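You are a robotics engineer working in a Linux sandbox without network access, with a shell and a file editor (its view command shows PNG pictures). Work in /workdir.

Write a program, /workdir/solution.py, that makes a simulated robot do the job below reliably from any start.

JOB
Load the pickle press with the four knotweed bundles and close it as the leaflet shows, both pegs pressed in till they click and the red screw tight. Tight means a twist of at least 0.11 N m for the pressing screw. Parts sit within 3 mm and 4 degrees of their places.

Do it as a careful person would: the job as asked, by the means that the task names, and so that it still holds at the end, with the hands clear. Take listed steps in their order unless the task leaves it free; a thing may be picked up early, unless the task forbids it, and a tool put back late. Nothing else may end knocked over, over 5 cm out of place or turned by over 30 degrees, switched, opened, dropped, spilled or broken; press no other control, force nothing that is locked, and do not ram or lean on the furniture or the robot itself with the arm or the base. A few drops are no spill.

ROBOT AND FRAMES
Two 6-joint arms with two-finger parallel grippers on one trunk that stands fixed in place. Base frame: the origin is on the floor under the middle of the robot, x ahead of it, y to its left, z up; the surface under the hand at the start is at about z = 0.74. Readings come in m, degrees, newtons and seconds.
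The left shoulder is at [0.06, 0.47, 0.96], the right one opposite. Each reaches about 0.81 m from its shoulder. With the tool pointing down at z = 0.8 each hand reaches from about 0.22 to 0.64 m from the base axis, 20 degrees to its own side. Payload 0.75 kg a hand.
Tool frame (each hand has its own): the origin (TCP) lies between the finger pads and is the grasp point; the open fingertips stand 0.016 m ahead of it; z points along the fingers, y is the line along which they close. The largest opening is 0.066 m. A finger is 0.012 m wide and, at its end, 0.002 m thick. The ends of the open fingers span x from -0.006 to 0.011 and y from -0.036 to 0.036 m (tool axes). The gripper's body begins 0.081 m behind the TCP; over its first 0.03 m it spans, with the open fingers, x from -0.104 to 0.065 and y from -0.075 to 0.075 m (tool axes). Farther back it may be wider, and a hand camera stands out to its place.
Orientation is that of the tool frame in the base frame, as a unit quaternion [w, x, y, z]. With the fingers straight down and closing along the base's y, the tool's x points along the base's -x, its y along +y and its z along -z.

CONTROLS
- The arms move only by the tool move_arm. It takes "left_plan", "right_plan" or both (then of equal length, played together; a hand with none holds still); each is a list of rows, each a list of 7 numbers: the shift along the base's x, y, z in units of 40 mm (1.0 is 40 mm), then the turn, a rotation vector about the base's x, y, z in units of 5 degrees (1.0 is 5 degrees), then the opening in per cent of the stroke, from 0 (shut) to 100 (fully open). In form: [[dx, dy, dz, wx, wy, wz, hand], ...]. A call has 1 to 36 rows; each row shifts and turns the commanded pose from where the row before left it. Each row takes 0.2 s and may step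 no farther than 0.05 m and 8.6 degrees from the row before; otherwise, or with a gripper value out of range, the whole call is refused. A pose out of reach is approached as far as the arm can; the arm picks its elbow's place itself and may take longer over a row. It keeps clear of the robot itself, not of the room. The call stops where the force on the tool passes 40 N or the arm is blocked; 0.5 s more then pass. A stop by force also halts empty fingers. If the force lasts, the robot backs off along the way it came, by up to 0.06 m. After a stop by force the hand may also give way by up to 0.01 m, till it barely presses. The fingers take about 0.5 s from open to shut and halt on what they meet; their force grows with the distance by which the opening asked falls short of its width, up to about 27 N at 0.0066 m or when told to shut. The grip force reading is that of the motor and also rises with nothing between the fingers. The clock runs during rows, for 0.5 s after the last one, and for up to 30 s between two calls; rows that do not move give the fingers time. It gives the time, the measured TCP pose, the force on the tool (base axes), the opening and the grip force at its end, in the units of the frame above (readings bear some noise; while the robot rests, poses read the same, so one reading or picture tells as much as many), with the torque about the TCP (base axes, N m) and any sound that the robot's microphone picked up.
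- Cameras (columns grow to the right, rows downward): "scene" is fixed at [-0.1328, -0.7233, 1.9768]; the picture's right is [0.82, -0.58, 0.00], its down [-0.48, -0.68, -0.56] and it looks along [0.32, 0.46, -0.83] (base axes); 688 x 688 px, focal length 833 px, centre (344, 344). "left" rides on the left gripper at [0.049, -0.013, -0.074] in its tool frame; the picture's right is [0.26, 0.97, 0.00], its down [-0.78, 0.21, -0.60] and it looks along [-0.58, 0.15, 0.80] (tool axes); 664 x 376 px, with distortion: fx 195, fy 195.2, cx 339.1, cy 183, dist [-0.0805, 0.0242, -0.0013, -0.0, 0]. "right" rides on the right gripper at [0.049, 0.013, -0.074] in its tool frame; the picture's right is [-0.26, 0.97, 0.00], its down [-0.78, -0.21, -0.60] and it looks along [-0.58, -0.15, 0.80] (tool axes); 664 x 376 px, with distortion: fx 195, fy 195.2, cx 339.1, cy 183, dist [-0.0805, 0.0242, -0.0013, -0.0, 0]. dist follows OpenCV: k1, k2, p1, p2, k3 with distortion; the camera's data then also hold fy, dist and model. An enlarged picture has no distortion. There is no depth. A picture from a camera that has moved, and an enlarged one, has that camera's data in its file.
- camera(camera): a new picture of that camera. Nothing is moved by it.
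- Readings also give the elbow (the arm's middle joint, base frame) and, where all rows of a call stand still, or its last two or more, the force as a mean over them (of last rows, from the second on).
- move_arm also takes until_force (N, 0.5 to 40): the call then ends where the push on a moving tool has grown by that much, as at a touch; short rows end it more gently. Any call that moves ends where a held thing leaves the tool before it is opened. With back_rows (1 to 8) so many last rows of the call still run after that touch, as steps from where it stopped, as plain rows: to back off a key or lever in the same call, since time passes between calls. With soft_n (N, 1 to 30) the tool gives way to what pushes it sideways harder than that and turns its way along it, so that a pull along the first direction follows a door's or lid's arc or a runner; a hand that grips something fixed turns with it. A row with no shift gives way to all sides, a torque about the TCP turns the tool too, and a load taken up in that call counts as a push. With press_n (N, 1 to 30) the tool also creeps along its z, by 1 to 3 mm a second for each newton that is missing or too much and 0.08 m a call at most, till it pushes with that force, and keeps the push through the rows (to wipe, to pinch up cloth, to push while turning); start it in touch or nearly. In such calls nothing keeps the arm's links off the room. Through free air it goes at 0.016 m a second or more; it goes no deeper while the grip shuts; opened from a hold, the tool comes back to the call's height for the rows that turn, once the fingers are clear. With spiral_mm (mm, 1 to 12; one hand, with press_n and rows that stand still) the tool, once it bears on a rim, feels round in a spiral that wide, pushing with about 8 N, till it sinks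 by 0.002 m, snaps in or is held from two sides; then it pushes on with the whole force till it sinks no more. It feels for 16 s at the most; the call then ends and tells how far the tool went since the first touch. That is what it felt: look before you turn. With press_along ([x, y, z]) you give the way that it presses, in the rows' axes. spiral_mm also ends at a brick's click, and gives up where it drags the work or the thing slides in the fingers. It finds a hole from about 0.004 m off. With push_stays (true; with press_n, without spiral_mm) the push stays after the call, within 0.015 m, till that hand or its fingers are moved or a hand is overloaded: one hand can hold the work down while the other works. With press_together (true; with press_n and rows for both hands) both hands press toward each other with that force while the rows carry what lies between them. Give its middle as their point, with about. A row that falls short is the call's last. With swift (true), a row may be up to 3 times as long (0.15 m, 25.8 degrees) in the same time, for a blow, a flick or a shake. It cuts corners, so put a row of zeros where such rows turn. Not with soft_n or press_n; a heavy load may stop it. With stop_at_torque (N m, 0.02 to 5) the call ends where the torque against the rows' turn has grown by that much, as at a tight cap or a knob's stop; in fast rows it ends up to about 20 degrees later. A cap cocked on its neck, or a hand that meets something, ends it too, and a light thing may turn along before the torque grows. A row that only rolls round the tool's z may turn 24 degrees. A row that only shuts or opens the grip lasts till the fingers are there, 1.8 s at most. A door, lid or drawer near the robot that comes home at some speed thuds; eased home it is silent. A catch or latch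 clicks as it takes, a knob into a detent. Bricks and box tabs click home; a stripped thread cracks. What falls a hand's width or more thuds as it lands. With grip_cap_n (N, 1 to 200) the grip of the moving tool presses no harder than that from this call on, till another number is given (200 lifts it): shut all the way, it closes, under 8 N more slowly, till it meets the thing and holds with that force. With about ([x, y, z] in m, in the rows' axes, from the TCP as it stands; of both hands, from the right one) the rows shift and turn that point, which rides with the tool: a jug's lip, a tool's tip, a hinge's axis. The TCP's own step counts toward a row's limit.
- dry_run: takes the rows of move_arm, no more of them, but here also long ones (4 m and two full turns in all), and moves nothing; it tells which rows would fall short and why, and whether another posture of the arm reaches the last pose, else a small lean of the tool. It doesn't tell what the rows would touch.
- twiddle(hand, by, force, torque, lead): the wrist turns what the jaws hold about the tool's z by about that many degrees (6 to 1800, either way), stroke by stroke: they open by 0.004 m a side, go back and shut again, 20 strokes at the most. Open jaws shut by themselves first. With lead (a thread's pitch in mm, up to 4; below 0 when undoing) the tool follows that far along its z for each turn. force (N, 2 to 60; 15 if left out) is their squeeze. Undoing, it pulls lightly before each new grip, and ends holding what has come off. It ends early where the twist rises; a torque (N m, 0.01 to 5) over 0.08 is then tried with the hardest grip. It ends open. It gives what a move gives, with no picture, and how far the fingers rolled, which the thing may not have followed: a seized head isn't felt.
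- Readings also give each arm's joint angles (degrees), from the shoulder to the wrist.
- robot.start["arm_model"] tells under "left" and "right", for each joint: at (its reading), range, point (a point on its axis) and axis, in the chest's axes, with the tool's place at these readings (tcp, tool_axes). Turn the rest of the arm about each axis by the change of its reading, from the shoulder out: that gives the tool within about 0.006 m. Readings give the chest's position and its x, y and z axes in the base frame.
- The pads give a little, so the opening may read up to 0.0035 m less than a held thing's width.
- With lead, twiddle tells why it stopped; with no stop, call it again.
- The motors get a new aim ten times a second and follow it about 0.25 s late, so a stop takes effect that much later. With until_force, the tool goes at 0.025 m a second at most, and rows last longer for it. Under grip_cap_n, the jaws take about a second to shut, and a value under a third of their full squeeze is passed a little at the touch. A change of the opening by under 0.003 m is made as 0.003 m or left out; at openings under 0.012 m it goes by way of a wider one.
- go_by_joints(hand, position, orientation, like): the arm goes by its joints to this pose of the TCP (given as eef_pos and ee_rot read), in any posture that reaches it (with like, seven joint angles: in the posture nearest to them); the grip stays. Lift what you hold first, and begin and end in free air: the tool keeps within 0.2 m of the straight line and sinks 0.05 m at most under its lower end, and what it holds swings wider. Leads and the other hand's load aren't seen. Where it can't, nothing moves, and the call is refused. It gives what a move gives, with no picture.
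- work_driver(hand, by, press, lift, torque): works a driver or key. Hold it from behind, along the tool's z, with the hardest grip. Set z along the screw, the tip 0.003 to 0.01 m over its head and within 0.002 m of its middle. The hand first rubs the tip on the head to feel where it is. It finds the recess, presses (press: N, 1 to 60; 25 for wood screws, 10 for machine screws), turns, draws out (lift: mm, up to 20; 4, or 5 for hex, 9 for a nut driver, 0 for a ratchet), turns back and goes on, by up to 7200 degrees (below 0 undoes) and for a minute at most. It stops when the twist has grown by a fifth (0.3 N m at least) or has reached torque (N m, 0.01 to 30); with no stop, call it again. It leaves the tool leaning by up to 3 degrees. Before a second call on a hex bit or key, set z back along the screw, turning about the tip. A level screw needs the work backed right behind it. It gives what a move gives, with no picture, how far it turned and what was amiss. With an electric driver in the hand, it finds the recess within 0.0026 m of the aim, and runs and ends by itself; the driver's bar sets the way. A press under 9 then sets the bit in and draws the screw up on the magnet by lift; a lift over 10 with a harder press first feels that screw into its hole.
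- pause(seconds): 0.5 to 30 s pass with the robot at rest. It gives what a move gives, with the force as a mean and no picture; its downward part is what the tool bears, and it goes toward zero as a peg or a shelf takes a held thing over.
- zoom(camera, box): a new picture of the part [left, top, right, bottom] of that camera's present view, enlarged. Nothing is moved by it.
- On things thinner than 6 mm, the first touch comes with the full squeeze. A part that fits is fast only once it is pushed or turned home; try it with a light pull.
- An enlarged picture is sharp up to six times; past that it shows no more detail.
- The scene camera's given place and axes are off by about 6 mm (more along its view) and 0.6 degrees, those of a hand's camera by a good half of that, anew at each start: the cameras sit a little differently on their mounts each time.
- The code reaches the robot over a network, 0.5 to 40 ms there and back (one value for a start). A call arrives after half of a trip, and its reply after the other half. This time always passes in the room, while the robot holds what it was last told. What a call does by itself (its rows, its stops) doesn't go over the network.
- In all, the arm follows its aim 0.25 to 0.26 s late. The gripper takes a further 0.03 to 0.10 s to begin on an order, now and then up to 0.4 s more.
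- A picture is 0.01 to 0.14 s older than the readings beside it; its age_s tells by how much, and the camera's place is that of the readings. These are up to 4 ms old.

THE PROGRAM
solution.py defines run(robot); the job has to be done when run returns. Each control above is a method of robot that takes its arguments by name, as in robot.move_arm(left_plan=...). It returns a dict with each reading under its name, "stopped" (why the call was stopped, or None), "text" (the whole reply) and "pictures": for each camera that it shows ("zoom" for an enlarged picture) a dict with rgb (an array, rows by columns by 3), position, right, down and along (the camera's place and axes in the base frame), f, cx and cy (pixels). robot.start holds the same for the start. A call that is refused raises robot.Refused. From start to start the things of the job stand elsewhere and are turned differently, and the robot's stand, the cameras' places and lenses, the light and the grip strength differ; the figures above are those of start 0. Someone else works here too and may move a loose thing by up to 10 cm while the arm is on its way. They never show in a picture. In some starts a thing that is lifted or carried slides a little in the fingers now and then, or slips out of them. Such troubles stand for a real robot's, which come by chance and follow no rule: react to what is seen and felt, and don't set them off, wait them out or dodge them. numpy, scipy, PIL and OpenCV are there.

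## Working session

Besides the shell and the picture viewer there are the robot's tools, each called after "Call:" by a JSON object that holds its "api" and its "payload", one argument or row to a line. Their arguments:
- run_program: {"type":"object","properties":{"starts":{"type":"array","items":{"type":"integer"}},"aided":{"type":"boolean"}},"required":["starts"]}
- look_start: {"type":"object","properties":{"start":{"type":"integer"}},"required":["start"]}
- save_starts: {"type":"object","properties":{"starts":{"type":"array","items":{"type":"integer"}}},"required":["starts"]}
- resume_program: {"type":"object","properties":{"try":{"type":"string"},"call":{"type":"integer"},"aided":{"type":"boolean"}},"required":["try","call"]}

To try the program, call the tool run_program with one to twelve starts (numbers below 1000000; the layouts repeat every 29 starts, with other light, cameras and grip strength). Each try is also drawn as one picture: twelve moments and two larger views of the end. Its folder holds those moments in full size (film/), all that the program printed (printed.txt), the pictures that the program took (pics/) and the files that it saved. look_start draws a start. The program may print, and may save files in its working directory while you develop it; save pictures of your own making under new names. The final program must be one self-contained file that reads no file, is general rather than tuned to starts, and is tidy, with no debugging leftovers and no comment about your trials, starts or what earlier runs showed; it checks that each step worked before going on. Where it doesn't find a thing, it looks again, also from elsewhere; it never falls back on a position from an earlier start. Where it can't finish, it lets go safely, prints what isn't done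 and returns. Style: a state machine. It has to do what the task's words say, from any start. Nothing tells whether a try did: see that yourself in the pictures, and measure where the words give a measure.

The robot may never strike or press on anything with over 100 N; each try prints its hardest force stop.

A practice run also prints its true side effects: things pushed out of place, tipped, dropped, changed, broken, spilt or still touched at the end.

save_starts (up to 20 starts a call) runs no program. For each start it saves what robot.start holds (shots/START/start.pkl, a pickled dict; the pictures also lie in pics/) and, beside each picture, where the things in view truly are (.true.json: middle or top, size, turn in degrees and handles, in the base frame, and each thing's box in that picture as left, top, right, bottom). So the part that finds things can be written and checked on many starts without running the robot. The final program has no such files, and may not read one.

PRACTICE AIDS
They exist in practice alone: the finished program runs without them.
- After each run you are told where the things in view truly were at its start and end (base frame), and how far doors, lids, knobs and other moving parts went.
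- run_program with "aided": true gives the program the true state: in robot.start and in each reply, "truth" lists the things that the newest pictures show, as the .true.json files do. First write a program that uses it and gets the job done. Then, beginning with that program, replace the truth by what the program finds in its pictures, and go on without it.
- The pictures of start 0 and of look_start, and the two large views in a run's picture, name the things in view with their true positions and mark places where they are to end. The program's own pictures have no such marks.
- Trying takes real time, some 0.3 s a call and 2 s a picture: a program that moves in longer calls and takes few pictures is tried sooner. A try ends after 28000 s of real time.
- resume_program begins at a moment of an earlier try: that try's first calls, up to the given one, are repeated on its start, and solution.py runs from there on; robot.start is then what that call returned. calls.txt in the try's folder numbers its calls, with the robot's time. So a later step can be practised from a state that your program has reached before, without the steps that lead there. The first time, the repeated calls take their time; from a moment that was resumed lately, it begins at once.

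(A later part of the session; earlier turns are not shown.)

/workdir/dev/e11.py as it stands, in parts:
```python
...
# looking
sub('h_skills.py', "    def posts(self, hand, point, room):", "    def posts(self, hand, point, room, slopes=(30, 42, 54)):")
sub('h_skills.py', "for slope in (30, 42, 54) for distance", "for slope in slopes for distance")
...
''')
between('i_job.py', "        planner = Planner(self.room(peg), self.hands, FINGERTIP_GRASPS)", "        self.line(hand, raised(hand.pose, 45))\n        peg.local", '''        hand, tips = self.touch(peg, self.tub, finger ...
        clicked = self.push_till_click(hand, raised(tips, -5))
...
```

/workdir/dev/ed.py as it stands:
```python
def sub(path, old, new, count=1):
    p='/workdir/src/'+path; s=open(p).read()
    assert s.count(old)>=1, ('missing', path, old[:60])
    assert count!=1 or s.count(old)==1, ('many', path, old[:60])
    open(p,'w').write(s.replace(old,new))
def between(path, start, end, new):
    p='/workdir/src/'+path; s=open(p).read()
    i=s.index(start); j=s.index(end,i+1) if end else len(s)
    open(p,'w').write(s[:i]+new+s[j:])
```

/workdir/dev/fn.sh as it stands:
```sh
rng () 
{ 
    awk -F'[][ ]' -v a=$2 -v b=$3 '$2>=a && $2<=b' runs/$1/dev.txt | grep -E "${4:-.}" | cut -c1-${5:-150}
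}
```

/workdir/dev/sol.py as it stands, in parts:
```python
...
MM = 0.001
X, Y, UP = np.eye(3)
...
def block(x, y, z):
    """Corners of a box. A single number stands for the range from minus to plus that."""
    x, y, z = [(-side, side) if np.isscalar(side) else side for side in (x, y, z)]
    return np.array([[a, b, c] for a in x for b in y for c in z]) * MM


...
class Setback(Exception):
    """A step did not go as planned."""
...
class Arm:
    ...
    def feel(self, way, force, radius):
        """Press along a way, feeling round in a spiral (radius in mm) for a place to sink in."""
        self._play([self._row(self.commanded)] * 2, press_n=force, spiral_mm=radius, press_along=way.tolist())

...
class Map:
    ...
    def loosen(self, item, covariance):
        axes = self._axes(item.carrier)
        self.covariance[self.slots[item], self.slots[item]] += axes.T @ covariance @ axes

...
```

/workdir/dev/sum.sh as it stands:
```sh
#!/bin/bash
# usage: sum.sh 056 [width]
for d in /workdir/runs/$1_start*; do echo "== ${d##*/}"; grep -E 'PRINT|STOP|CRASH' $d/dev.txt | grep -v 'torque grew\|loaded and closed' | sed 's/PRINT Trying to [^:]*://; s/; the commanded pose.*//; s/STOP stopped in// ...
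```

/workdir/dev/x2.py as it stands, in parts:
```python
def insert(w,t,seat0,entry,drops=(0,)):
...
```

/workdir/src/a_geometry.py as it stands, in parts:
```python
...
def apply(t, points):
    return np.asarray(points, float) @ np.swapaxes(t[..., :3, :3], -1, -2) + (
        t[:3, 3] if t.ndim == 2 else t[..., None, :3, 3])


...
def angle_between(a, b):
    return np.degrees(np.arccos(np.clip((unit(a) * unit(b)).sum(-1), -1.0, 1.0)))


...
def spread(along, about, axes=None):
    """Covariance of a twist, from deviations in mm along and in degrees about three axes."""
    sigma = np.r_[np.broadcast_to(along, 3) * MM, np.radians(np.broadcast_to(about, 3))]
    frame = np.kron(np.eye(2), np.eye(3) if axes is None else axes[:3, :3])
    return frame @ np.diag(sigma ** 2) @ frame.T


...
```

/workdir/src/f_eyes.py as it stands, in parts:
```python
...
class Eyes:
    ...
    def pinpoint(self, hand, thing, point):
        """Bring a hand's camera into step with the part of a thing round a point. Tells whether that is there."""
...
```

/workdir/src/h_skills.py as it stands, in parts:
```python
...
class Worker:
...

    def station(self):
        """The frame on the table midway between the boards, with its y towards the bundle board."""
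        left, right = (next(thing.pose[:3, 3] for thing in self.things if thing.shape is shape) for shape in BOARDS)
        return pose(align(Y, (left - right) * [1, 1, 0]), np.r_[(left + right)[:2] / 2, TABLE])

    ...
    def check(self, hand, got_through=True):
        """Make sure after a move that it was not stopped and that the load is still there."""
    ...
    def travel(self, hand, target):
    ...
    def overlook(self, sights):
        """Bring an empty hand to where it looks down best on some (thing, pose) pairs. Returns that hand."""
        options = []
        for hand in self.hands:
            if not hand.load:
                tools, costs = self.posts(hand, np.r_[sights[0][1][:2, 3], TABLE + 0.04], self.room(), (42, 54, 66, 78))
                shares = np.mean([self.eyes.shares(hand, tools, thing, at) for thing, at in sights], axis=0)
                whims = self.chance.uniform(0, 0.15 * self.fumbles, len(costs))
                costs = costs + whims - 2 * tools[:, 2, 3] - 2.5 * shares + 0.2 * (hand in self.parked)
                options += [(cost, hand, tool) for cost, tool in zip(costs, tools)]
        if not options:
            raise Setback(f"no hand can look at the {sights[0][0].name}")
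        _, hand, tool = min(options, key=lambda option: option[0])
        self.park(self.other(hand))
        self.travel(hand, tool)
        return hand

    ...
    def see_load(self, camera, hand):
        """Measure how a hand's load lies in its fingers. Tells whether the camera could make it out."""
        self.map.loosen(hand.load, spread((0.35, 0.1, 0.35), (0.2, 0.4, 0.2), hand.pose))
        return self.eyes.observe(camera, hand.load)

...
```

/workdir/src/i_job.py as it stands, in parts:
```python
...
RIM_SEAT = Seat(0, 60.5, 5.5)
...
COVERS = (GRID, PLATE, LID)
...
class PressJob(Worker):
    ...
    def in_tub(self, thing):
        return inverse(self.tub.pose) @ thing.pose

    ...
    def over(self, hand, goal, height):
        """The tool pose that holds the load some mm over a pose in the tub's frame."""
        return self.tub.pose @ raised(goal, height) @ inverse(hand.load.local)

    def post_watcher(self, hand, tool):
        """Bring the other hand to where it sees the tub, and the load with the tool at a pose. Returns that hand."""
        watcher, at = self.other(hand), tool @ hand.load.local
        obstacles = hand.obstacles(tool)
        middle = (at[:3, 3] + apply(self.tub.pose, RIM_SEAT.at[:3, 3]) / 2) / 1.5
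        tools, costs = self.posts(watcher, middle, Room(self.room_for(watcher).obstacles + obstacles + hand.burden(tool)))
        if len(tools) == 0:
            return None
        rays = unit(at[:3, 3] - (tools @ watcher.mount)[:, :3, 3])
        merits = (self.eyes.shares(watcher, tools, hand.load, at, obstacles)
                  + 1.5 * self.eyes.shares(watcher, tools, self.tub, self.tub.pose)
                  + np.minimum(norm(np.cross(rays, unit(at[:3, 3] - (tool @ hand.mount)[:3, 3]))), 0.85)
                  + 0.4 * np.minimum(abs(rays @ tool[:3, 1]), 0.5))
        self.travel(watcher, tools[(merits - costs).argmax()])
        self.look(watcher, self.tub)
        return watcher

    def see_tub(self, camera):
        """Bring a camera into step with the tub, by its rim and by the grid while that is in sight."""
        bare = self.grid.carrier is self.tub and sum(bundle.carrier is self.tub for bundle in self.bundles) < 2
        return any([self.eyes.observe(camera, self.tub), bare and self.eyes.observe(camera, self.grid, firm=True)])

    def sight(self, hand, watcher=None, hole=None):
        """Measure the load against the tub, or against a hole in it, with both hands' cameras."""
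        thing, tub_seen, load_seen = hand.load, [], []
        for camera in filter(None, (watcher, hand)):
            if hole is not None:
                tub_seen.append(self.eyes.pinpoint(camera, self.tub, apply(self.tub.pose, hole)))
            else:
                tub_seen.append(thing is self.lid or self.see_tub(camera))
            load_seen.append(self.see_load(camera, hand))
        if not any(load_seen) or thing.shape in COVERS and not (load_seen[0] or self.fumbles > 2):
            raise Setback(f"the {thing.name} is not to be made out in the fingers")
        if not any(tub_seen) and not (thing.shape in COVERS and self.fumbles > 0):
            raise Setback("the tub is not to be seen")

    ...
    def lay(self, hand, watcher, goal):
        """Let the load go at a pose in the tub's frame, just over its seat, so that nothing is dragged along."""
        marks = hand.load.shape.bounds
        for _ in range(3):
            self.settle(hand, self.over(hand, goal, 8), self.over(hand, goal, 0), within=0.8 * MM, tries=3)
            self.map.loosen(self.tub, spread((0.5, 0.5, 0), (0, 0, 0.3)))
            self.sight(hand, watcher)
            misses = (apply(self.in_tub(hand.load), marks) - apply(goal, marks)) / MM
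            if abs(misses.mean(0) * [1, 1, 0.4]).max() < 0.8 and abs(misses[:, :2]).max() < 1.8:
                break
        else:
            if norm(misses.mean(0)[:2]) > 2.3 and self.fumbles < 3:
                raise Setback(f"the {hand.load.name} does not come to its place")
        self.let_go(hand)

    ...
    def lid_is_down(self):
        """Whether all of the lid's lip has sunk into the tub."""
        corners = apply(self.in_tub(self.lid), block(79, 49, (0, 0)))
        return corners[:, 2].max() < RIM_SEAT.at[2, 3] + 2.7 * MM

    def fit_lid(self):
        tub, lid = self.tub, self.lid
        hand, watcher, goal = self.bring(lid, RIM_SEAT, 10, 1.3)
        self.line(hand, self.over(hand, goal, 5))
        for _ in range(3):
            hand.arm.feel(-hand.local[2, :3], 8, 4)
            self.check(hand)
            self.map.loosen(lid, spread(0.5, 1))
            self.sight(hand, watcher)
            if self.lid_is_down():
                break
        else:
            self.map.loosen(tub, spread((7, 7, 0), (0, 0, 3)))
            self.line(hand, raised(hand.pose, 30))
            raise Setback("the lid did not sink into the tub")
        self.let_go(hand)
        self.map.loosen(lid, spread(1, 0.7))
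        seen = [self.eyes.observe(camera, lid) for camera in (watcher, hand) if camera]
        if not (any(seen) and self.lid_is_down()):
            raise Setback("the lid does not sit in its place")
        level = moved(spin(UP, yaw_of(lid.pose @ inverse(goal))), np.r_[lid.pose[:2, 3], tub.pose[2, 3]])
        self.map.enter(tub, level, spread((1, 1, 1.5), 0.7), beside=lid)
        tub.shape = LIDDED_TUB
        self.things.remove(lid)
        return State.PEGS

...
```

```bash
cd /workdir; . dev/fn.sh; rng 056_start21 494 533 'measure|refit|SIGHT|UNSEEN|travel' 200 | head -50; ls runs/056_start21/v | sed -n '/^049[5-9]\|^050[0-4]/p'; grep -h 'SIGHT lid' runs/05[56]*/dev.txt | awk '$7+0>70 && $7+0<80 || $8+0>70 && $8+0<80' | cut -c1-110 | head -40
```

```text
[494 634]  measure right lid span 4/5 match 0.90 mk 0.87 shown 0.65 surp 0.3 [ 0.  -0.1 -0.2 -0.1 -0.1 -0.4] err [1.2 0.6 0.1] yaw -0.4
[495 638] travel left [0.36 0.19 0.98] q [-33.  83. 105. -29.  46.  54.] bias [-2.9 -1.5 -0.5  0.4 -0.9  0.3]
[496 638]  measure left tub span 13/2 match 0.94 mk 0.97 shown 1.00 surp 1.9 [ 0.4 -6.2  5.2 -1.  -0.2 -0.2] err [ 0.3 -4.8  5. ] yaw -0.2
[497 645] travel right [0.41 0.05 0.87] q [57. 39. 60. -5. 40. 12.] bias [-4.2  3.3 -5.4 -3.2 -0.   2.6]
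[500 649]  measure left lid span 22/5 match 0.88 mk 0.79 shown 0.82 surp 2.9 [ 2.6 -1.1 -4.5  0.4 -1.9 -4.4] err [ 0.6 -0.7 -2. ] yaw 0.5
[501 649]  measure right lid span 5/2 match 0.41 mk 0.56 shown 0.66 surp 2.6 [ 0.  -0.  -3.5  0.4  0.4 -0.7] err [ 0.5 -0.2 -4.8] yaw 0.6
[501 649]   refit lid match 0.81 surp 0.7 [-0.  -0.1 -3.4 -0.5  1.  -3.5] err [ 0.4 -0.3 -4.8] yaw -2.2
[501 649] SIGHT lid [-3.7 -0.6 78. ] yaw -7.7 tilt 1.2 TRUE [-1.5 -1.3 82.5] yaw -5 tilt 2
[503 652]  measure left lid span 8/2 match 0.82 mk 0.78 shown 0.85 surp 3.9 [-0.9 -0.2  2.5  0.5 -0.7  2.8] err [-0.1 -0.2 -1.3] yaw 0.4
[503 652]   refit lid match 0.88 surp 0.7 [-0.4 -0.7  2.1  0.4 -1.2  3.4] err [ 0.4 -0.7 -1.8] yaw 1.0
[504 652]  measure right lid span 6/2 match 0.76 mk 0.79 shown 0.66 surp 3.9 [ 0.3  0.5 -2.  -0.2  1.  -2.9] err [ 0.7 -0.2 -3.8] yaw -1.9
[504 652]   refit lid match 0.84 surp 0.6 [ 0.4  0.7 -2.1 -0.5  1.1 -3.4] err [ 0.8 -0.  -3.9] yaw -2.4
[504 652] SIGHT lid [-0.1  0.8 75.8] yaw 0.1 tilt 0.3 TRUE [ 2.2  0.5 79.5] yaw 3 tilt 1
[508 673]  measure left lid span 7/4 match 0.90 mk 0.80 shown 0.83 surp 2.6 [-1.1  0.1  2.1  1.2 -0.8  2.8] err [ 0.2 -0.4 -2.3] yaw 1.2
[509 673]  measure right lid span 3/2 match 0.89 mk 0.87 shown 0.56 surp 3.5 [ 0.2  0.5  0.3  0.4  0.7 -2.2] err [ 0.8 -0.5 -2.8] yaw -1.3
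[509 673] SIGHT lid [-1.2 -1.8 60.8] yaw 0.8 tilt 2.9 TRUE [ 1.2 -2.9 63.5] yaw 1 tilt 4
[512 692]  measure left lid span 6/3 match 0.92 mk 0.73 shown 0.86 surp 1.9 [-1.2  0.6  1.4 -1.5  0.9 -0.6] err [ 1.  -0.2 -2.1] yaw 1.0
[513 692]  measure right lid span 3/2 match 0.84 mk 0.80 shown 0.59 surp 2.9 [-0.5 -0.9  0.6 -0.4  0.5 -1.6] err [ 1.1 -1.8 -2.4] yaw -0.6
[513 692]   refit lid match 0.91 surp 0.3 [-0.4 -0.7  0.5 -0.6  0.6 -2. ] err [ 1.2 -1.7 -2.5] yaw -1.0
[513 692] SIGHT lid [-2.  -6.5 61.1] yaw -2.2 tilt 2.8 TRUE [ 1.4 -7.9 63.5] yaw -1 tilt 4
[516 712]  measure left lid span 6/4 match 0.76 mk 0.71 shown 0.82 surp 1.6 [-1.3  0.9  1.  -1.   0.9  0.7] err [ 0.5 -0.1 -2.4] yaw 0.2
[516 712]   refit lid match 0.76 surp 1.6 [-1.3  0.9  1.  -1.   1.   0.7] err [ 0.5 -0.1 -2.4] yaw 0.2
[517 712]  measure right lid span 3/2 match 0.85 mk 0.85 shown 0.61 surp 2.8 [-0.5 -0.9  0.8 -0.5  0.8 -1.4] err [ 0.5 -1.9 -2.4] yaw -1.3
[517 712] SIGHT lid [-3.1 -9.3 60.7] yaw -2.7 tilt 3.1 TRUE [-0.7 -9.9 63.5] yaw -1 tilt 4
[519 717] travel right [ 0.33 -0.07  0.87] q [ 56.  62. 102.  -1.  16.   5.] bias [-4.1  2.5 -7.4 -3.4 -1.6  1.3]
[520 717]  measure right lid span 3/1 match 0.92 mk 0.92 shown 0.62 surp 1.2 [-0.3 -0.4  0.5 -0.1  0.2 -0.4] err [-0.3 -2.1 -3.7] yaw -1.5
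[521 719] travel left [0.36 0.19 0.98] q [-33.  83. 105. -31.  45.  56.] bias [-3.3  0.5 -2.3  1.4 -0.6  0.7]
[522 719]  measure left tub span 26/12 match 0.91 mk 0.88 shown 1.00 surp 0.3 [-0.3  1.1  0.2 -0.1  0.1 -0.3] err [-0.5  1.7  0. ] yaw 0.9
[523 721] travel right [0.4  0.05 0.87] q [55. 40. 62.  4. 35. -2.] bias [-4.1  2.6 -7.5 -3.4 -1.7  1.3]
[526 725]  measure left lid span 18/4 match 0.82 mk 0.62 shown 0.88 surp 0.5 [ 1.  -0.3  0.5  0.4 -0.4  0.5] err [ 1.4 -0.8 -1.5] yaw 0.5
[526 725]   refit lid match 0.82 surp 0.5 [ 1.  -0.3  0.5  0.4 -0.4  0.5] err [ 1.4 -0.8 -1.5] yaw 0.5
[527 725]  measure right lid span 5/2 match 0.87 mk 0.92 shown 0.61 surp 1.0 [ 0.  -0.   0.1 -0.4  0.2 -0.5] err [ 1.2 -0.8 -0.5] yaw -0.1
[527 725] SIGHT lid [-1.2 -0.5 84.1] yaw 0.5 tilt 0.2 TRUE [ 2.1 -0.9 84.5] yaw 1 tilt 1
[531 733]  measure left lid span 7/2 match 0.86 mk 0.71 shown 0.86 surp 0.5 [ 0.1  0.4  0.4  0.  -0.1  0.2] err [ 0.7 -1.  -2.1] yaw 0.1
[531 733]   refit lid match 0.87 surp 0.5 [ 0.1  0.4  0.4  0.  -0.1  0.2] err [ 0.7 -1.  -2.1] yaw 0.1
[532 733]  measure right lid span 3/1 match 0.87 mk 0.90 shown 0.61 surp 0.5 [ 0.  -0.  -0.  -0.   0.  -0.2] err [ 0.7 -1.3 -1.3] yaw -0.2
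[532 733] SIGHT lid [ 0.3  0.1 77.4] yaw 0.1 tilt 0.2 TRUE [ 3.5 -1.  78.5] yaw 1 tilt 1
0496_left_tub.jpg
0500_left_lid.jpg
0501_right_lid.jpg
0503_left_lid.jpg
0504_right_lid.jpg
[545 719] SIGHT lid [ 5.5  7.2 79.1] yaw -4.4 tilt 3.4 TRUE [ 3.8  6.2 83.5] yaw -2 tilt 4
[557 734] SIGHT lid [ 0.1  0.5 77. ] yaw 0.3 tilt 0.4 TRUE [-1.4  1.5 76.5] yaw 0 tilt 0
[533 694] SIGHT lid [-0.2 -2.4 77.4] yaw -0.1 tilt 1.3 TRUE [-0.1 -3.  76.5] yaw 0 tilt 2
[538 702] SIGHT lid [ 0.1 -0.4 74. ] yaw 0.0 tilt 0.2 TRUE [-0.  -2.  72.5] yaw 0 tilt 1
[550 779] SIGHT lid [ 0.  -0.2 75.4] yaw -0.0 tilt 0.1 TRUE [ 1.1  0.8 74.5] yaw -1 tilt 0
[653 822] SIGHT lid [-0.3 -0.1 75.8] yaw 0.1 tilt 0.3 TRUE [-1.3  0.6 75.5] yaw 0 tilt 0
[472 608] SIGHT lid [ 0.3 -0.7 74.7] yaw -0.1 tilt 0.1 TRUE [ 0.   0.  73.5] yaw -1 tilt 0
[501 649] SIGHT lid [-3.7 -0.6 78. ] yaw -7.7 tilt 1.2 TRUE [-1.5 -1.3 82.5] yaw -5 tilt 2
[504 652] SIGHT lid [-0.1  0.8 75.8] yaw 0.1 tilt 0.3 TRUE [ 2.2  0.5 79.5] yaw 3 tilt 1
[532 733] SIGHT lid [ 0.3  0.1 77.4] yaw 0.1 tilt 0.2 TRUE [ 3.5 -1.  78.5] yaw 1 tilt 1
[559 811] SIGHT lid [ 0.1 -0.7 76. ] yaw -0.0 tilt 0.2 TRUE [ 2.1 -2.2 76.5] yaw 0 tilt 0
[418 539] SIGHT lid [ 1.7  0.5 75.8] yaw 0.0 tilt 0.1 TRUE [ 3.6  0.1 75.5] yaw 0 tilt 0
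[421 542] SIGHT lid [ 0.  -0.4 75.9] yaw 0.0 tilt 0.4 TRUE [ 0.8 -0.5 75.5] yaw 0 tilt 1
[418 540] SIGHT lid [-0.3  0.3 76.7] yaw 0.2 tilt 0.1 TRUE [-1.   0.  76.5] yaw 0 tilt 0
[621 830] SIGHT lid [-0.2 -0.8 75.1] yaw -0.2 tilt 0.1 TRUE [ 1.  -0.2 74.5] yaw 0 tilt 0
```

```bash
cd /workdir; for d in runs/04[5-9]_* runs/05*; do n=$(grep -c 'FEEL' $d/dev.txt 2>/dev/null); [ "${n:-0}" -gt 0 ] && echo -n "${d##*/}:$n "; done; echo; grep -h -A12 'FEEL' runs/05[3-6]*/dev.txt | grep 'SIGHT lid' | cut -c1-110 | head -40; grep -n 'spiral' runs/056_start21/calls.txt | cut -c1-400 | head
```

```text
046_start12:1 046_start2:1 046_start4:1 046_start5:1 046_start7:1 052_start6:1 053_start10:1 053_start3:1 053_start8:1 055_start17:1 055_start20:1 055_start22:1 055_start23:1 056_start0:1 056_start21:7 056_start25:1 056_start26:1 056_start28:1 
[475 622] SIGHT lid [  0.2 -10.6  59.9] yaw 0.0 tilt 0.6 TRUE [ 0.1 -1.  60.5] yaw 0 tilt 0
[487 627] SIGHT lid [ -4.7 -10.   60.7] yaw 1.4 tilt 0.5 TRUE [-1.1 -0.9 59.5] yaw 0 tilt 0
[536 707] SIGHT lid [-2.7  4.  58.9] yaw 4.3 tilt 0.2 TRUE [-1.1 -0.9 60.5] yaw 1 tilt 0
[562 754] SIGHT lid [-1.9 -3.  60.5] yaw -0.8 tilt 0.2 TRUE [ 0.7 -0.7 60.5] yaw 0 tilt 0
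[543 722] SIGHT lid [ 1.1 -7.4 60.2] yaw -0.0 tilt 0.5 TRUE [ 1.  -0.  60.5] yaw 0 tilt 0
[555 800] SIGHT lid [-4.9  3.9 60.2] yaw 1.1 tilt 0.3 TRUE [ 0.   0.  60.5] yaw 0 tilt 0
[658 842] SIGHT lid [ 0.2 -9.4 60. ] yaw 1.0 tilt 0.3 TRUE [ 0.3 -0.9 60.5] yaw 0 tilt 0
[477 629] SIGHT lid [-0.6 -4.6 60.1] yaw -0.5 tilt 0.4 TRUE [-1.  -1.  60.5] yaw 0 tilt 0
[509 673] SIGHT lid [-1.2 -1.8 60.8] yaw 0.8 tilt 2.9 TRUE [ 1.2 -2.9 63.5] yaw 1 tilt 4
[513 692] SIGHT lid [-2.  -6.5 61.1] yaw -2.2 tilt 2.8 TRUE [ 1.4 -7.9 63.5] yaw -1 tilt 4
[517 712] SIGHT lid [-3.1 -9.3 60.7] yaw -2.7 tilt 3.1 TRUE [-0.7 -9.9 63.5] yaw -1 tilt 4
[537 754] SIGHT lid [ 0.9 -0.8 64.3] yaw -5.1 tilt 1.7 TRUE [ 6.3 -6.5 66.5] yaw -2 tilt 2
[541 773] SIGHT lid [-1.6 -3.8 64.2] yaw -7.1 tilt 2.5 TRUE [ 3.4 -9.3 66.5] yaw -3 tilt 3
[545 792] SIGHT lid [-3.2 -7.8 64.2] yaw -8.5 tilt 3.4 TRUE [  2.6 -12.8  66.5] yaw -5 tilt 4
[564 831] SIGHT lid [-2.3  2.9 58.9] yaw -2.4 tilt 0.4 TRUE [-0.7  0.7 60.5] yaw 0 tilt 0
[426 562] SIGHT lid [-4.5  6.7 60.2] yaw 0.8 tilt 0.1 TRUE [-0.8  0.5 60.5] yaw 0 tilt 0
[423 560] SIGHT lid [-3.9 -8.8 61.1] yaw 2.3 tilt 0.4 TRUE [-0.1 -1.  60.5] yaw 1 tilt 0
[626 850] SIGHT lid [-4.8  3.7 59. ] yaw 3.1 tilt 0.1 TRUE [-1.2 -0.8 59.5] yaw 0 tilt 0
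```

```bash
cd /workdir; cat > dev/e12.py <<'EOF'
from ed import *
between('i_job.py', "        thing, tub_seen, load_seen = hand.load, [], []", "        if not any(tub_seen) and", '''        def sees_tub(camera):
            if hole is not None:
                return self.eyes.pinpoint(camera, self.tub, apply(self.tub.pose, hole))
            return thing is self.lid or self.see_tub(camera)

        thing = hand.load
        load_seen, tub_seen = [self.see_load(hand, hand)], []
        if watcher:
            tub_seen.append(sees_tub(watcher))
            load_seen.append(self.see_load(watcher, hand))
        tub_seen.append(sees_tub(hand))
        if not any(load_seen) or thing.shape in COVERS and not (load_seen[-1] or self.fumbles > 2):
            raise Setback(f"the {thing.name} is not to be made out in the fingers")
''')
sub('i_job.py', "        self.travel(watcher, tools[(merits - costs).argmax()])\n", "        self.travel(watcher, tools[(merits - costs + self.whims(len(costs))).argmax()])\n")
sub('h_skills.py', """                whims = self.chance.uniform(0, 0.15 * self.fumbles, len(costs))
                costs = costs + whims - 2 * tools[:, 2, 3] - 2.5 * shares + 0.2 * (hand in self.parked)
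""", """                costs += self.whims(len(costs)) - 2 * tools[:, 2, 3] - 2.5 * shares + 0.2 * (hand in self.parked)
""")
sub('h_skills.py', "    def station(self):", '''    def whims(self, count):
        """Random costs that grow with every failure, so that a step is not tried in the same way over and over."""
        return self.chance.uniform(0, 0.15 * self.fumbles, count)

    def station(self):''')
sub('i_job.py', """        corners = apply(self.in_tub(self.lid), block(79, 49, (0, 0)))
        return corners[:, 2].max() < RIM_SEAT.at[2, 3] + 2.7 * MM
""", """        local = self.in_tub(self.lid)
        highest = apply(local, block(79, 49, (0, 0)))[:, 2].max()
        return highest < RIM_SEAT.at[2, 3] + 2.7 * MM and angle_between(local[:3, 2], UP) < 1.6
""")
between('i_job.py', "        for _ in range(3):\n            hand.arm.feel", "            self.map.loosen(tub, spread((7, 7, 0)", '''        hand.arm.feel(-hand.local[2, :3], 8, 4)
        self.check(hand)
        for _ in range(2):
            self.map.loosen(lid, spread(0.5, 1))
            self.sight(hand, watcher)
            if self.lid_is_down():
                break
        else:
''')
EOF
cd dev; python3 e12.py; cd ..; python3 dev/build.py; python3 -c "
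import sys; sys.path.insert(0,'dev'); import sol"
```

```text
(no output)
```

Call:
{"api": "run_program", "payload": {
  "starts": [19,24,25,27,16,1,2],
  "aided": true
}}

```text
start 19: the program ran to its end; ended at 989 s after 727 calls; force stops 0; side effects: none; picture: runs/057_start19/film.png
truly, at the start (base frame, m): pickle press tub middle [0.482, -0.003, 0.773], turned 176.0 degrees; drain grid middle [0.548, 0.185, 0.761], turned -98.0 degrees; knotweed bundle middle [0.429, 0.225, 0.762], turned 169.0 degrees; knotweed bundle middle [0.473, 0.342, 0.762], turned 0.0 degrees; knotweed bundle middle [0.527, 0.34, 0.762], turned 3.0 degrees; knotweed bundle middle [0.397, 0.099, 0.754], turned 102.0 degrees; pressing plate middle [0.496, -0.169, 0.758], turned 0.0 degrees; pickle press lid middle [0.496, -0.289, 0.761], turned 0.0 degrees; locking peg middle [0.58, -0.392, 0.758], turned -124.0 degrees; locking peg middle [0.496, -0.41, 0.758], turned 118.0 degrees; pressing screw middle [0.426, -0.435, 0.761], turned 174.0 degrees; pickle press board middle [0.496, -0.273, 0.754], turned -90.0 degrees; knotweed bundle board middle [0.502, 0.278, 0.744], turned -88.0 degrees
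truly, at the end (base frame, m): pickle press tub middle [0.46, 0.002, 0.773], turned -159.0 degrees; drain grid middle [0.458, 0.0, 0.757], turned -159.0 degrees; knotweed bundle middle [0.402, -0.022, 0.762], turned 22.0 degrees; knotweed bundle middle [0.514, 0.025, 0.762], turned -158.0 degrees; knotweed bundle middle [0.436, -0.005, 0.762], turned 22.0 degrees; knotweed bundle middle [0.482, 0.012, 0.762], turned 21.0 degrees; pressing plate middle [0.459, 0.003, 0.786], turned 21.0 degrees; pickle press lid middle [0.461, 0.002, 0.813], turned 21.0 degrees; locking peg middle [0.55, 0.036, 0.811], turned -105.0 degrees; locking peg middle [0.37, -0.032, 0.811], turned -172.0 degrees; pressing screw middle [0.461, 0.002, 0.833], turned 171.0 degrees
[727] Not done: tighten the screw

start 24: the program ran to its end; ended at 1073 s after 786 calls; force stops 0; side effects: none; picture: runs/057_start24/film.png
truly, at the start (base frame, m): pickle press tub middle [0.513, 0.064, 0.773], turned 98.0 degrees; drain grid middle [0.46, 0.266, 0.761], turned 0.0 degrees; knotweed bundle middle [0.383, 0.424, 0.762], turned -4.0 degrees; knotweed bundle middle [0.433, 0.393, 0.762], turned -2.0 degrees; knotweed bundle middle [0.487, 0.389, 0.762], turned 1.0 degrees; knotweed bundle middle [0.345, 0.099, 0.754], turned 108.0 degrees; pressing plate middle [0.449, -0.15, 0.758], turned -1.0 degrees; pickle press lid middle [0.447, -0.27, 0.761], turned -1.0 degrees; locking peg middle [0.479, -0.428, 0.75], turned -65.0 degrees; locking peg middle [0.625, -0.357, 0.75], turned 118.0 degrees; pressing screw middle [0.533, -0.444, 0.753], turned -163.0 degrees; pickle press board middle [0.447, -0.254, 0.754], turned -91.0 degrees; knotweed bundle board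 middle [0.46, 0.328, 0.744], turned -90.0 degrees
truly, at the end (base frame, m): pickle press tub middle [0.429, -0.007, 0.773], turned -179.0 degrees; drain grid middle [0.428, -0.007, 0.757], turned 1.0 degrees; knotweed bundle middle [0.453, -0.006, 0.762], turned 1.0 degrees; knotweed bundle middle [0.367, -0.008, 0.762], turned 3.0 degrees; knotweed bundle middle [0.405, -0.008, 0.762], turned 0.0 degrees; knotweed bundle middle [0.488, -0.008, 0.762], turned -178.0 degrees; pressing plate middle [0.43, -0.007, 0.786], turned 0.0 degrees; pickle press lid middle [0.429, -0.007, 0.813], turned 1.0 degrees; locking peg middle [0.333, -0.009, 0.811], turned -131.0 degrees; locking peg middle [0.525, -0.006, 0.811], turned -98.0 degrees; pressing screw middle [0.429, -0.007, 0.833], turned 107.0 degrees; pickle press board middle [0.447, -0.254, 0.754], turned -91.0 degrees
[786] Not done: tighten the screw

start 25: the program ran to its end; ended at 1091 s after 746 calls; force stops 0; side effects: none; picture: runs/057_start25/film.png
truly, at the start (base frame, m): pickle press tub middle [0.4, 0.111, 0.773], turned -58.0 degrees; drain grid middle [0.41, 0.316, 0.761], turned 0.0 degrees; knotweed bundle middle [0.449, 0.577, 0.754], turned -84.0 degrees; knotweed bundle middle [0.369, 0.408, 0.762], turned 97.0 degrees; knotweed bundle middle [0.453, 0.435, 0.762], turned 5.0 degrees; knotweed bundle middle [0.558, 0.479, 0.758], turned -124.0 degrees; pressing plate middle [0.346, -0.083, 0.758], turned -1.0 degrees; pickle press lid middle [0.391, -0.204, 0.761], turned 0.0 degrees; locking peg middle [0.3, -0.385, 0.75], turned 168.0 degrees; pressing screw middle [0.655, -0.278, 0.753], turned 82.0 degrees; pickle press board middle [0.391,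 -0.188, 0.754], turned -90.0 degrees; knotweed bundle board middle [0.41, 0.378, 0.744], turned -90.0 degrees; pickle press leaflet middle [0.68, 0.09, 0.873], turned -93.0 degrees
truly, at the end (base frame, m): pickle press tub middle [0.399, 0.102, 0.773], turned -57.0 degrees; drain grid middle [0.399, 0.102, 0.757], turned -57.0 degrees; knotweed bundle middle [0.41, 0.084, 0.762], turned 125.0 degrees; knotweed bundle middle [0.433, 0.052, 0.762], turned -56.0 degrees; knotweed bundle middle [0.386, 0.123, 0.762], turned -56.0 degrees; knotweed bundle middle [0.367, 0.151, 0.762], turned -55.0 degrees; pressing plate middle [0.4, 0.104, 0.786], turned -57.0 degrees; pickle press lid middle [0.399, 0.102, 0.813], turned -57.0 degrees; locking peg middle [0.451, 0.022, 0.811], turned -151.0 degrees; locking peg middle [0.347, 0.182, 0.811], turned -131.0 degrees; pressing screw middle [0.399, 0.102, 0.821], turned 124.0 degrees; pickle press board middle [0.391, -0.188, 0.754], turned -90.0 degrees; knotweed bundle board middle [0.41, 0.378, 0.744], turned -90.0 degrees
[746] The press is loaded and closed, both pegs have clicked and the screw is tight.

start 27: the program ran to its end; ended at 1191 s after 819 calls; force stops 0; side effects: none; picture: runs/057_start27/film.png
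truly, at the start (base frame, m): pickle press tub middle [0.419, 0.112, 0.773], turned -95.0 degrees; drain grid middle [0.484, 0.292, 0.761], turned 178.0 degrees; knotweed bundle middle [0.322, 0.514, 0.76], turned -168.0 degrees; knotweed bundle middle [0.383, 0.443, 0.762], turned -2.0 degrees; knotweed bundle middle [0.437, 0.439, 0.762], turned 1.0 degrees; knotweed bundle middle [0.64, 0.524, 0.754], turned 68.0 degrees; pressing plate middle [0.372, -0.08, 0.758], turned 2.0 degrees; pickle press lid middle [0.376, -0.2, 0.761], turned 2.0 degrees; locking peg middle [0.492, -0.421, 0.75], turned -23.0 degrees; locking peg middle [0.668, -0.151, 0.75], turned -125.0 degrees; pressing screw middle [0.326, -0.424, 0.753], turned 119.0 degrees; pickle press board middle [0.375, -0.184, 0.754], turned -88.0 degrees; knotweed bundle board middle [0.41, 0.378, 0.744], turned -90.0 degrees; pickle press leaflet middle [0.681, 0.153, 0.873], turned -90.0 degrees
truly, at the end (base frame, m): pickle press tub middle [0.416, 0.114, 0.773], turned -95.0 degrees; drain grid middle [0.416, 0.114, 0.757], turned -95.0 degrees; knotweed bundle middle [0.421, 0.174, 0.762], turned 85.0 degrees; knotweed bundle middle [0.413, 0.053, 0.762], turned 86.0 degrees; knotweed bundle middle [0.418, 0.137, 0.762], turned -93.0 degrees; knotweed bundle middle [0.414, 0.09, 0.762], turned 86.0 degrees; pressing plate middle [0.415, 0.113, 0.786], turned 85.0 degrees; pickle press lid middle [0.417, 0.115, 0.813], turned 85.0 degrees; locking peg middle [0.424, 0.21, 0.811], turned 97.0 degrees; pressing screw middle [0.417, 0.115, 0.821], turned -179.0 degrees; pickle press board middle [0.375, -0.184, 0.754], turned -88.0 degrees; knotweed bundle board middle [0.41, 0.378, 0.744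], turned -90.0 degrees
[819] The press is loaded and closed, both pegs have clicked and the screw is tight.

start 16: the program ran to its end; ended at 1280 s after 857 calls; force stops 0; side effects: none; picture: runs/057_start16/film.png
truly, at the start (base frame, m): pickle press tub middle [0.472, 0.083, 0.773], turned 1.0 degrees; drain grid middle [0.501, 0.264, 0.761], turned 8.0 degrees; knotweed bundle middle [0.37, 0.386, 0.762], turned 4.0 degrees; knotweed bundle middle [0.424, 0.393, 0.762], turned 0.0 degrees; knotweed bundle middle [0.478, 0.381, 0.762], turned -2.0 degrees; knotweed bundle middle [0.687, 0.448, 0.754], turned -168.0 degrees; pressing plate middle [0.46, -0.139, 0.758], turned 0.0 degrees; pickle press lid middle [0.46, -0.259, 0.761], turned 0.0 degrees; locking peg middle [0.317, -0.027, 0.75], turned -136.0 degrees; locking peg middle [0.597, -0.423, 0.75], turned 174.0 degrees; pressing screw middle [0.36, -0.396, 0.761], turned 144.0 degrees; knotweed bundle board middle [0.453, 0.329, 0.744], turned -88.0 degrees; pickle press board middle [0.46, -0.243, 0.754], turned -90.0 degrees
truly, at the end (base frame, m): pickle press tub middle [0.385, 0.097, 0.773], turned -49.0 degrees; drain grid middle [0.386, 0.095, 0.757], turned -49.0 degrees; knotweed bundle middle [0.428, 0.051, 0.762], turned 133.0 degrees; knotweed bundle middle [0.347, 0.14, 0.762], turned -47.0 degrees; knotweed bundle middle [0.404, 0.078, 0.762], turned 132.0 degrees; knotweed bundle middle [0.372, 0.115, 0.762], turned -48.0 degrees; pressing plate middle [0.387, 0.095, 0.786], turned -49.0 degrees; pickle press lid middle [0.385, 0.097, 0.813], turned -49.0 degrees; locking peg middle [0.449, 0.025, 0.811], turned -180.0 degrees; locking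 peg middle [0.322, 0.169, 0.811], turned -104.0 degrees; pressing screw middle [0.385, 0.097, 0.821], turned -179.0 degrees; pickle press board middle [0.46, -0.243, 0.754], turned -90.0 degrees
[857] The press is loaded and closed, both pegs have clicked and the screw is tight.

start 1: the program ran to its end; ended at 1112 s after 853 calls; force stops 0; side effects: none; picture: runs/057_start1/film.png
truly, at the start (base frame, m): pickle press tub middle [0.404, -0.026, 0.773], turned -180.0 degrees; drain grid middle [0.378, 0.15, 0.76], turned 117.0 degrees; knotweed bundle middle [0.518, 0.332, 0.759], turned -79.0 degrees; knotweed bundle middle [0.363, 0.35, 0.762], turned 0.0 degrees; knotweed bundle middle [0.417, 0.347, 0.762], turned 3.0 degrees; knotweed bundle middle [0.547, 0.179, 0.754], turned -165.0 degrees; pressing plate middle [0.41, -0.189, 0.758], turned 0.0 degrees; pickle press lid middle [0.41, -0.309, 0.761], turned 0.0 degrees; locking peg middle [0.622, -0.484, 0.75], turned 127.0 degrees; locking peg middle [0.477, -0.515, 0.75], turned 159.0 degrees; pressing screw middle [0.449, -0.441, 0.761], turned -88.0 degrees; knotweed bundle board middle [0.392, 0.286, 0.744], turned -88.0 degrees; pickle press leaflet middle [0.682, 0.005, 0.873], turned -84.0 degrees; pickle press board middle [0.41, -0.293, 0.754], turned -90.0 degrees
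truly, at the end (base frame, m): pickle press tub middle [0.399, -0.023, 0.773], turned -180.0 degrees; drain grid middle [0.398, -0.022, 0.757], turned 0.0 degrees; knotweed bundle middle [0.459, -0.022, 0.762], turned -180.0 degrees; knotweed bundle middle [0.34, -0.021, 0.762], turned 0.0 degrees; knotweed bundle middle [0.422, -0.023, 0.762], turned -179.0 degrees; knotweed bundle middle [0.376, -0.022, 0.762], turned 180.0 degrees; pressing plate middle [0.399, -0.023, 0.786], turned 0.0 degrees; pickle press lid middle [0.398, -0.024, 0.813], turned -180.0 degrees; locking peg middle [0.271, -0.193, 0.75], turned 43.0 degrees; locking peg middle [0.495, -0.024, 0.811], turned -101.0 degrees; pressing screw middle [0.449, -0.439, 0.761], turned -88.0 degrees; knotweed bundle board middle [0.392, 0.286, 0.744], turned -88.0 degrees; pickle press board middle [0.41, -0.293, 0.754], turned -90.0 degrees
[853] Not done: press both pegs in till they click; put the screw into the lid; tighten the screw

start 2: the program ran to its end; ended at 1289 s after 903 calls; force stops 0; side effects: none; picture: runs/057_start2/film.png
truly, at the start (base frame, m): pickle press tub middle [0.407, 0.12, 0.773], turned -167.0 degrees; drain grid middle [0.4, 0.317, 0.761], turned -3.0 degrees; knotweed bundle middle [0.265, 0.496, 0.754], turned -4.0 degrees; knotweed bundle middle [0.38, 0.446, 0.762], turned -5.0 degrees; knotweed bundle middle [0.434, 0.439, 0.762], turned -2.0 degrees; knotweed bundle middle [0.499, 0.471, 0.762], turned -31.0 degrees; pressing plate middle [0.368, -0.062, 0.758], turned 6.0 degrees; pickle press lid middle [0.381, -0.181, 0.761], turned 6.0 degrees; locking peg middle [0.325, -0.315, 0.758], turned 15.0 degrees; locking peg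 middle [0.483, -0.433, 0.75], turned -67.0 degrees; pressing screw middle [0.337, -0.394, 0.753], turned 48.0 degrees; pickle press board middle [0.379, -0.165, 0.754], turned -84.0 degrees; knotweed bundle board middle [0.404, 0.379, 0.744], turned -93.0 degrees; pickle press leaflet middle [0.682, 0.163, 0.873], turned -92.0 degrees
truly, at the end (base frame, m): pickle press tub middle [0.376, 0.112, 0.773], turned 177.0 degrees; drain grid middle [0.375, 0.113, 0.757], turned 177.0 degrees; knotweed bundle middle [0.318, 0.116, 0.762], turned -4.0 degrees; knotweed bundle middle [0.438, 0.106, 0.762], turned 177.0 degrees; knotweed bundle middle [0.353, 0.113, 0.762], turned -3.0 degrees; knotweed bundle middle [0.398, 0.109, 0.762], turned 176.0 degrees; pressing plate middle [0.376, 0.113, 0.786], turned -3.0 degrees; pickle press lid middle [0.377, 0.111, 0.813], turned -4.0 degrees; locking peg middle [0.281, 0.118, 0.811], turned -133.0 degrees; locking peg middle [0.472, 0.106, 0.811], turned -101.0 degrees; pressing screw middle [0.377, 0.111, 0.821], turned -177.0 degrees; pickle press board middle [0.38, -0.165, 0.754], turned -83.0 degrees; knotweed bundle board middle [0.404, 0.379, 0.744], turned -93.0 degrees
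[903] The press is loaded and closed, both pegs have clicked and the screw is tight.
```

```bash
cd /workdir; dev/sum.sh 057 | cut -c1-220
```

```text
== 057_start1
[85 99]  the grid has slid in the fingers
[217 253]  the bundle does not sit in its place
[329 411]  the bundle does not come to its place
[507 637]  row 6 (right hand): the held thing left the tool
[508 638]  the plate slipped out of the fingers
[701 933]  row 10 (right hand): the held thing left the tool
[702 934]  the peg slipped out of the fingers
[746 964]  the peg is not where it was
[805 1037]  the peg is not to be made out in the fingers
[819 1057]  the peg is not to be made out in the fingers
[834 1073]  the peg is not to be made out in the fingers
[836 1078]  there is no place to put the peg down
[836 1078]  there is no place to put the peg down
[853 1112] PRINT Not done: press both pegs in till they click; put the screw into the lid; tighten the screw
G(-1.0 1.0 4 y0 t0) B(60.0 1.0 22 y0 t0) B(-59.0 2.0 22 y0 t0) B(23.0 0.0 22 y1 t0) B(-23.0 1.0 22 y0 t123) 
== 057_start16
[351 480]  the left arm cannot follow the way
[428 593]  no hand can straighten the bundle
[433 601]  no hand can straighten the bundle
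[439 611]  no hand can straighten the bundle
[445 620]  no hand can straighten the bundle
[451 630]  no hand can straighten the bundle
[457 640]  no hand can straighten the bundle
[568 813]  the lid did not sink into the tub
[583 837]  row 2 (right hand): it sank and bears again, or is held from two sides
G(2.2 -0.6 4 y0 t0) B(62.9 2.3 22 y2 t0) B(-57.4 -0.5 22 y2 t0) B(26.8 1.9 22 y1 t0) B(-22.1 2.0 22 y1 t0) 
== 057_start19
[205 257]  the bundle does not sit in its place
[397 525]  no hand can straighten the bundle
[403 532]  no hand can straighten the bundle
[409 539]  no hand can straighten the bundle
[415 545]  no hand can straighten the bundle
[421 552]  no hand can straighten the bundle
[427 560]  no hand can straighten the bundle
[433 567] PRINT A bundle lies in its bay but could not be brought quite to its place.
[515 669]  the lid is not where it was
[725 979]  no hand reaches the screw from above
[725 979]  no hand reaches the screw from above
[725 979]  no hand reaches the screw from above
[725 979]  no hand reaches the screw from above
[725 979]  no hand reaches the screw from above
[725 979]  no hand reaches the screw from above
[725 979]  no hand reaches the screw from above
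[727 989] PRINT Not done: tighten the screw
G(2.6 1.2 4 y0 t0) B(62.7 1.6 22 y1 t0) B(-58.7 -2.1 22 y1 t0) B(24.9 -2.1 22 y1 t0) B(-24.1 -1.5 22 y0 t0) 
== 057_start2
[384 504]  the bundle does not sit in its place
[584 791]  the lid has slid in the fingers
[601 821]  row 2 (right hand): it sank and bears again, or is held from two sides
G(-1.1 0.9 4 y0 t0) B(-58.1 1.0 22 y-1 t123) B(62.2 -2.7 22 y0 t0) B(-23.0 -0.2 22 y0 t0) B(22.1 -1.8 22 y-1 t0) 
== 057_start24
[199 275]  the bundle does not come to its place
[310 401]  the bundle does not sit in its place
[767 1053]  the right arm cannot reach there
[770 1056]  the right arm cannot reach there
[773 1059]  the right arm cannot reach there
[776 1061]  the right arm cannot reach there
[779 1063]  the right arm cannot reach there
[782 1066]  the right arm cannot reach there
[785 1068]  the right arm cannot reach there
[786 1073] PRINT Not done: tighten the screw
G(1.0 -0.0 4 y0 t0) B(-24.0 -0.6 22 y0 t0) B(62.0 -0.1 22 y2 t0) B(24.0 0.6 22 y-1 t0) B(-59.0 2.0 22 y1 t0) 
== 057_start25
[67 84]  the grid has slid in the fingers
[228 292]  the bundle does not sit in its place
[401 527]  the tub is not to be seen
G(0.0 0.0 4 y0 t0) B(-21.1 0.6 22 y2 t0) B(-60.5 -1.3 22 y1 t0) B(24.7 -0.5 22 y1 t0) B(58.5 0.2 22 y2 t0) 
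== 057_start27
[112 134]  not found: screw
[272 354]  the bundle does not sit in its place
G(0.0 0.0 4 y0 t0) B(60.2 0.2 22 y0 t57) B(-61.0 -2.3 22 y1 t0) B(23.1 0.0 22 y2 t0) B(-24.1 -0.1 22 y1 t0) 
```

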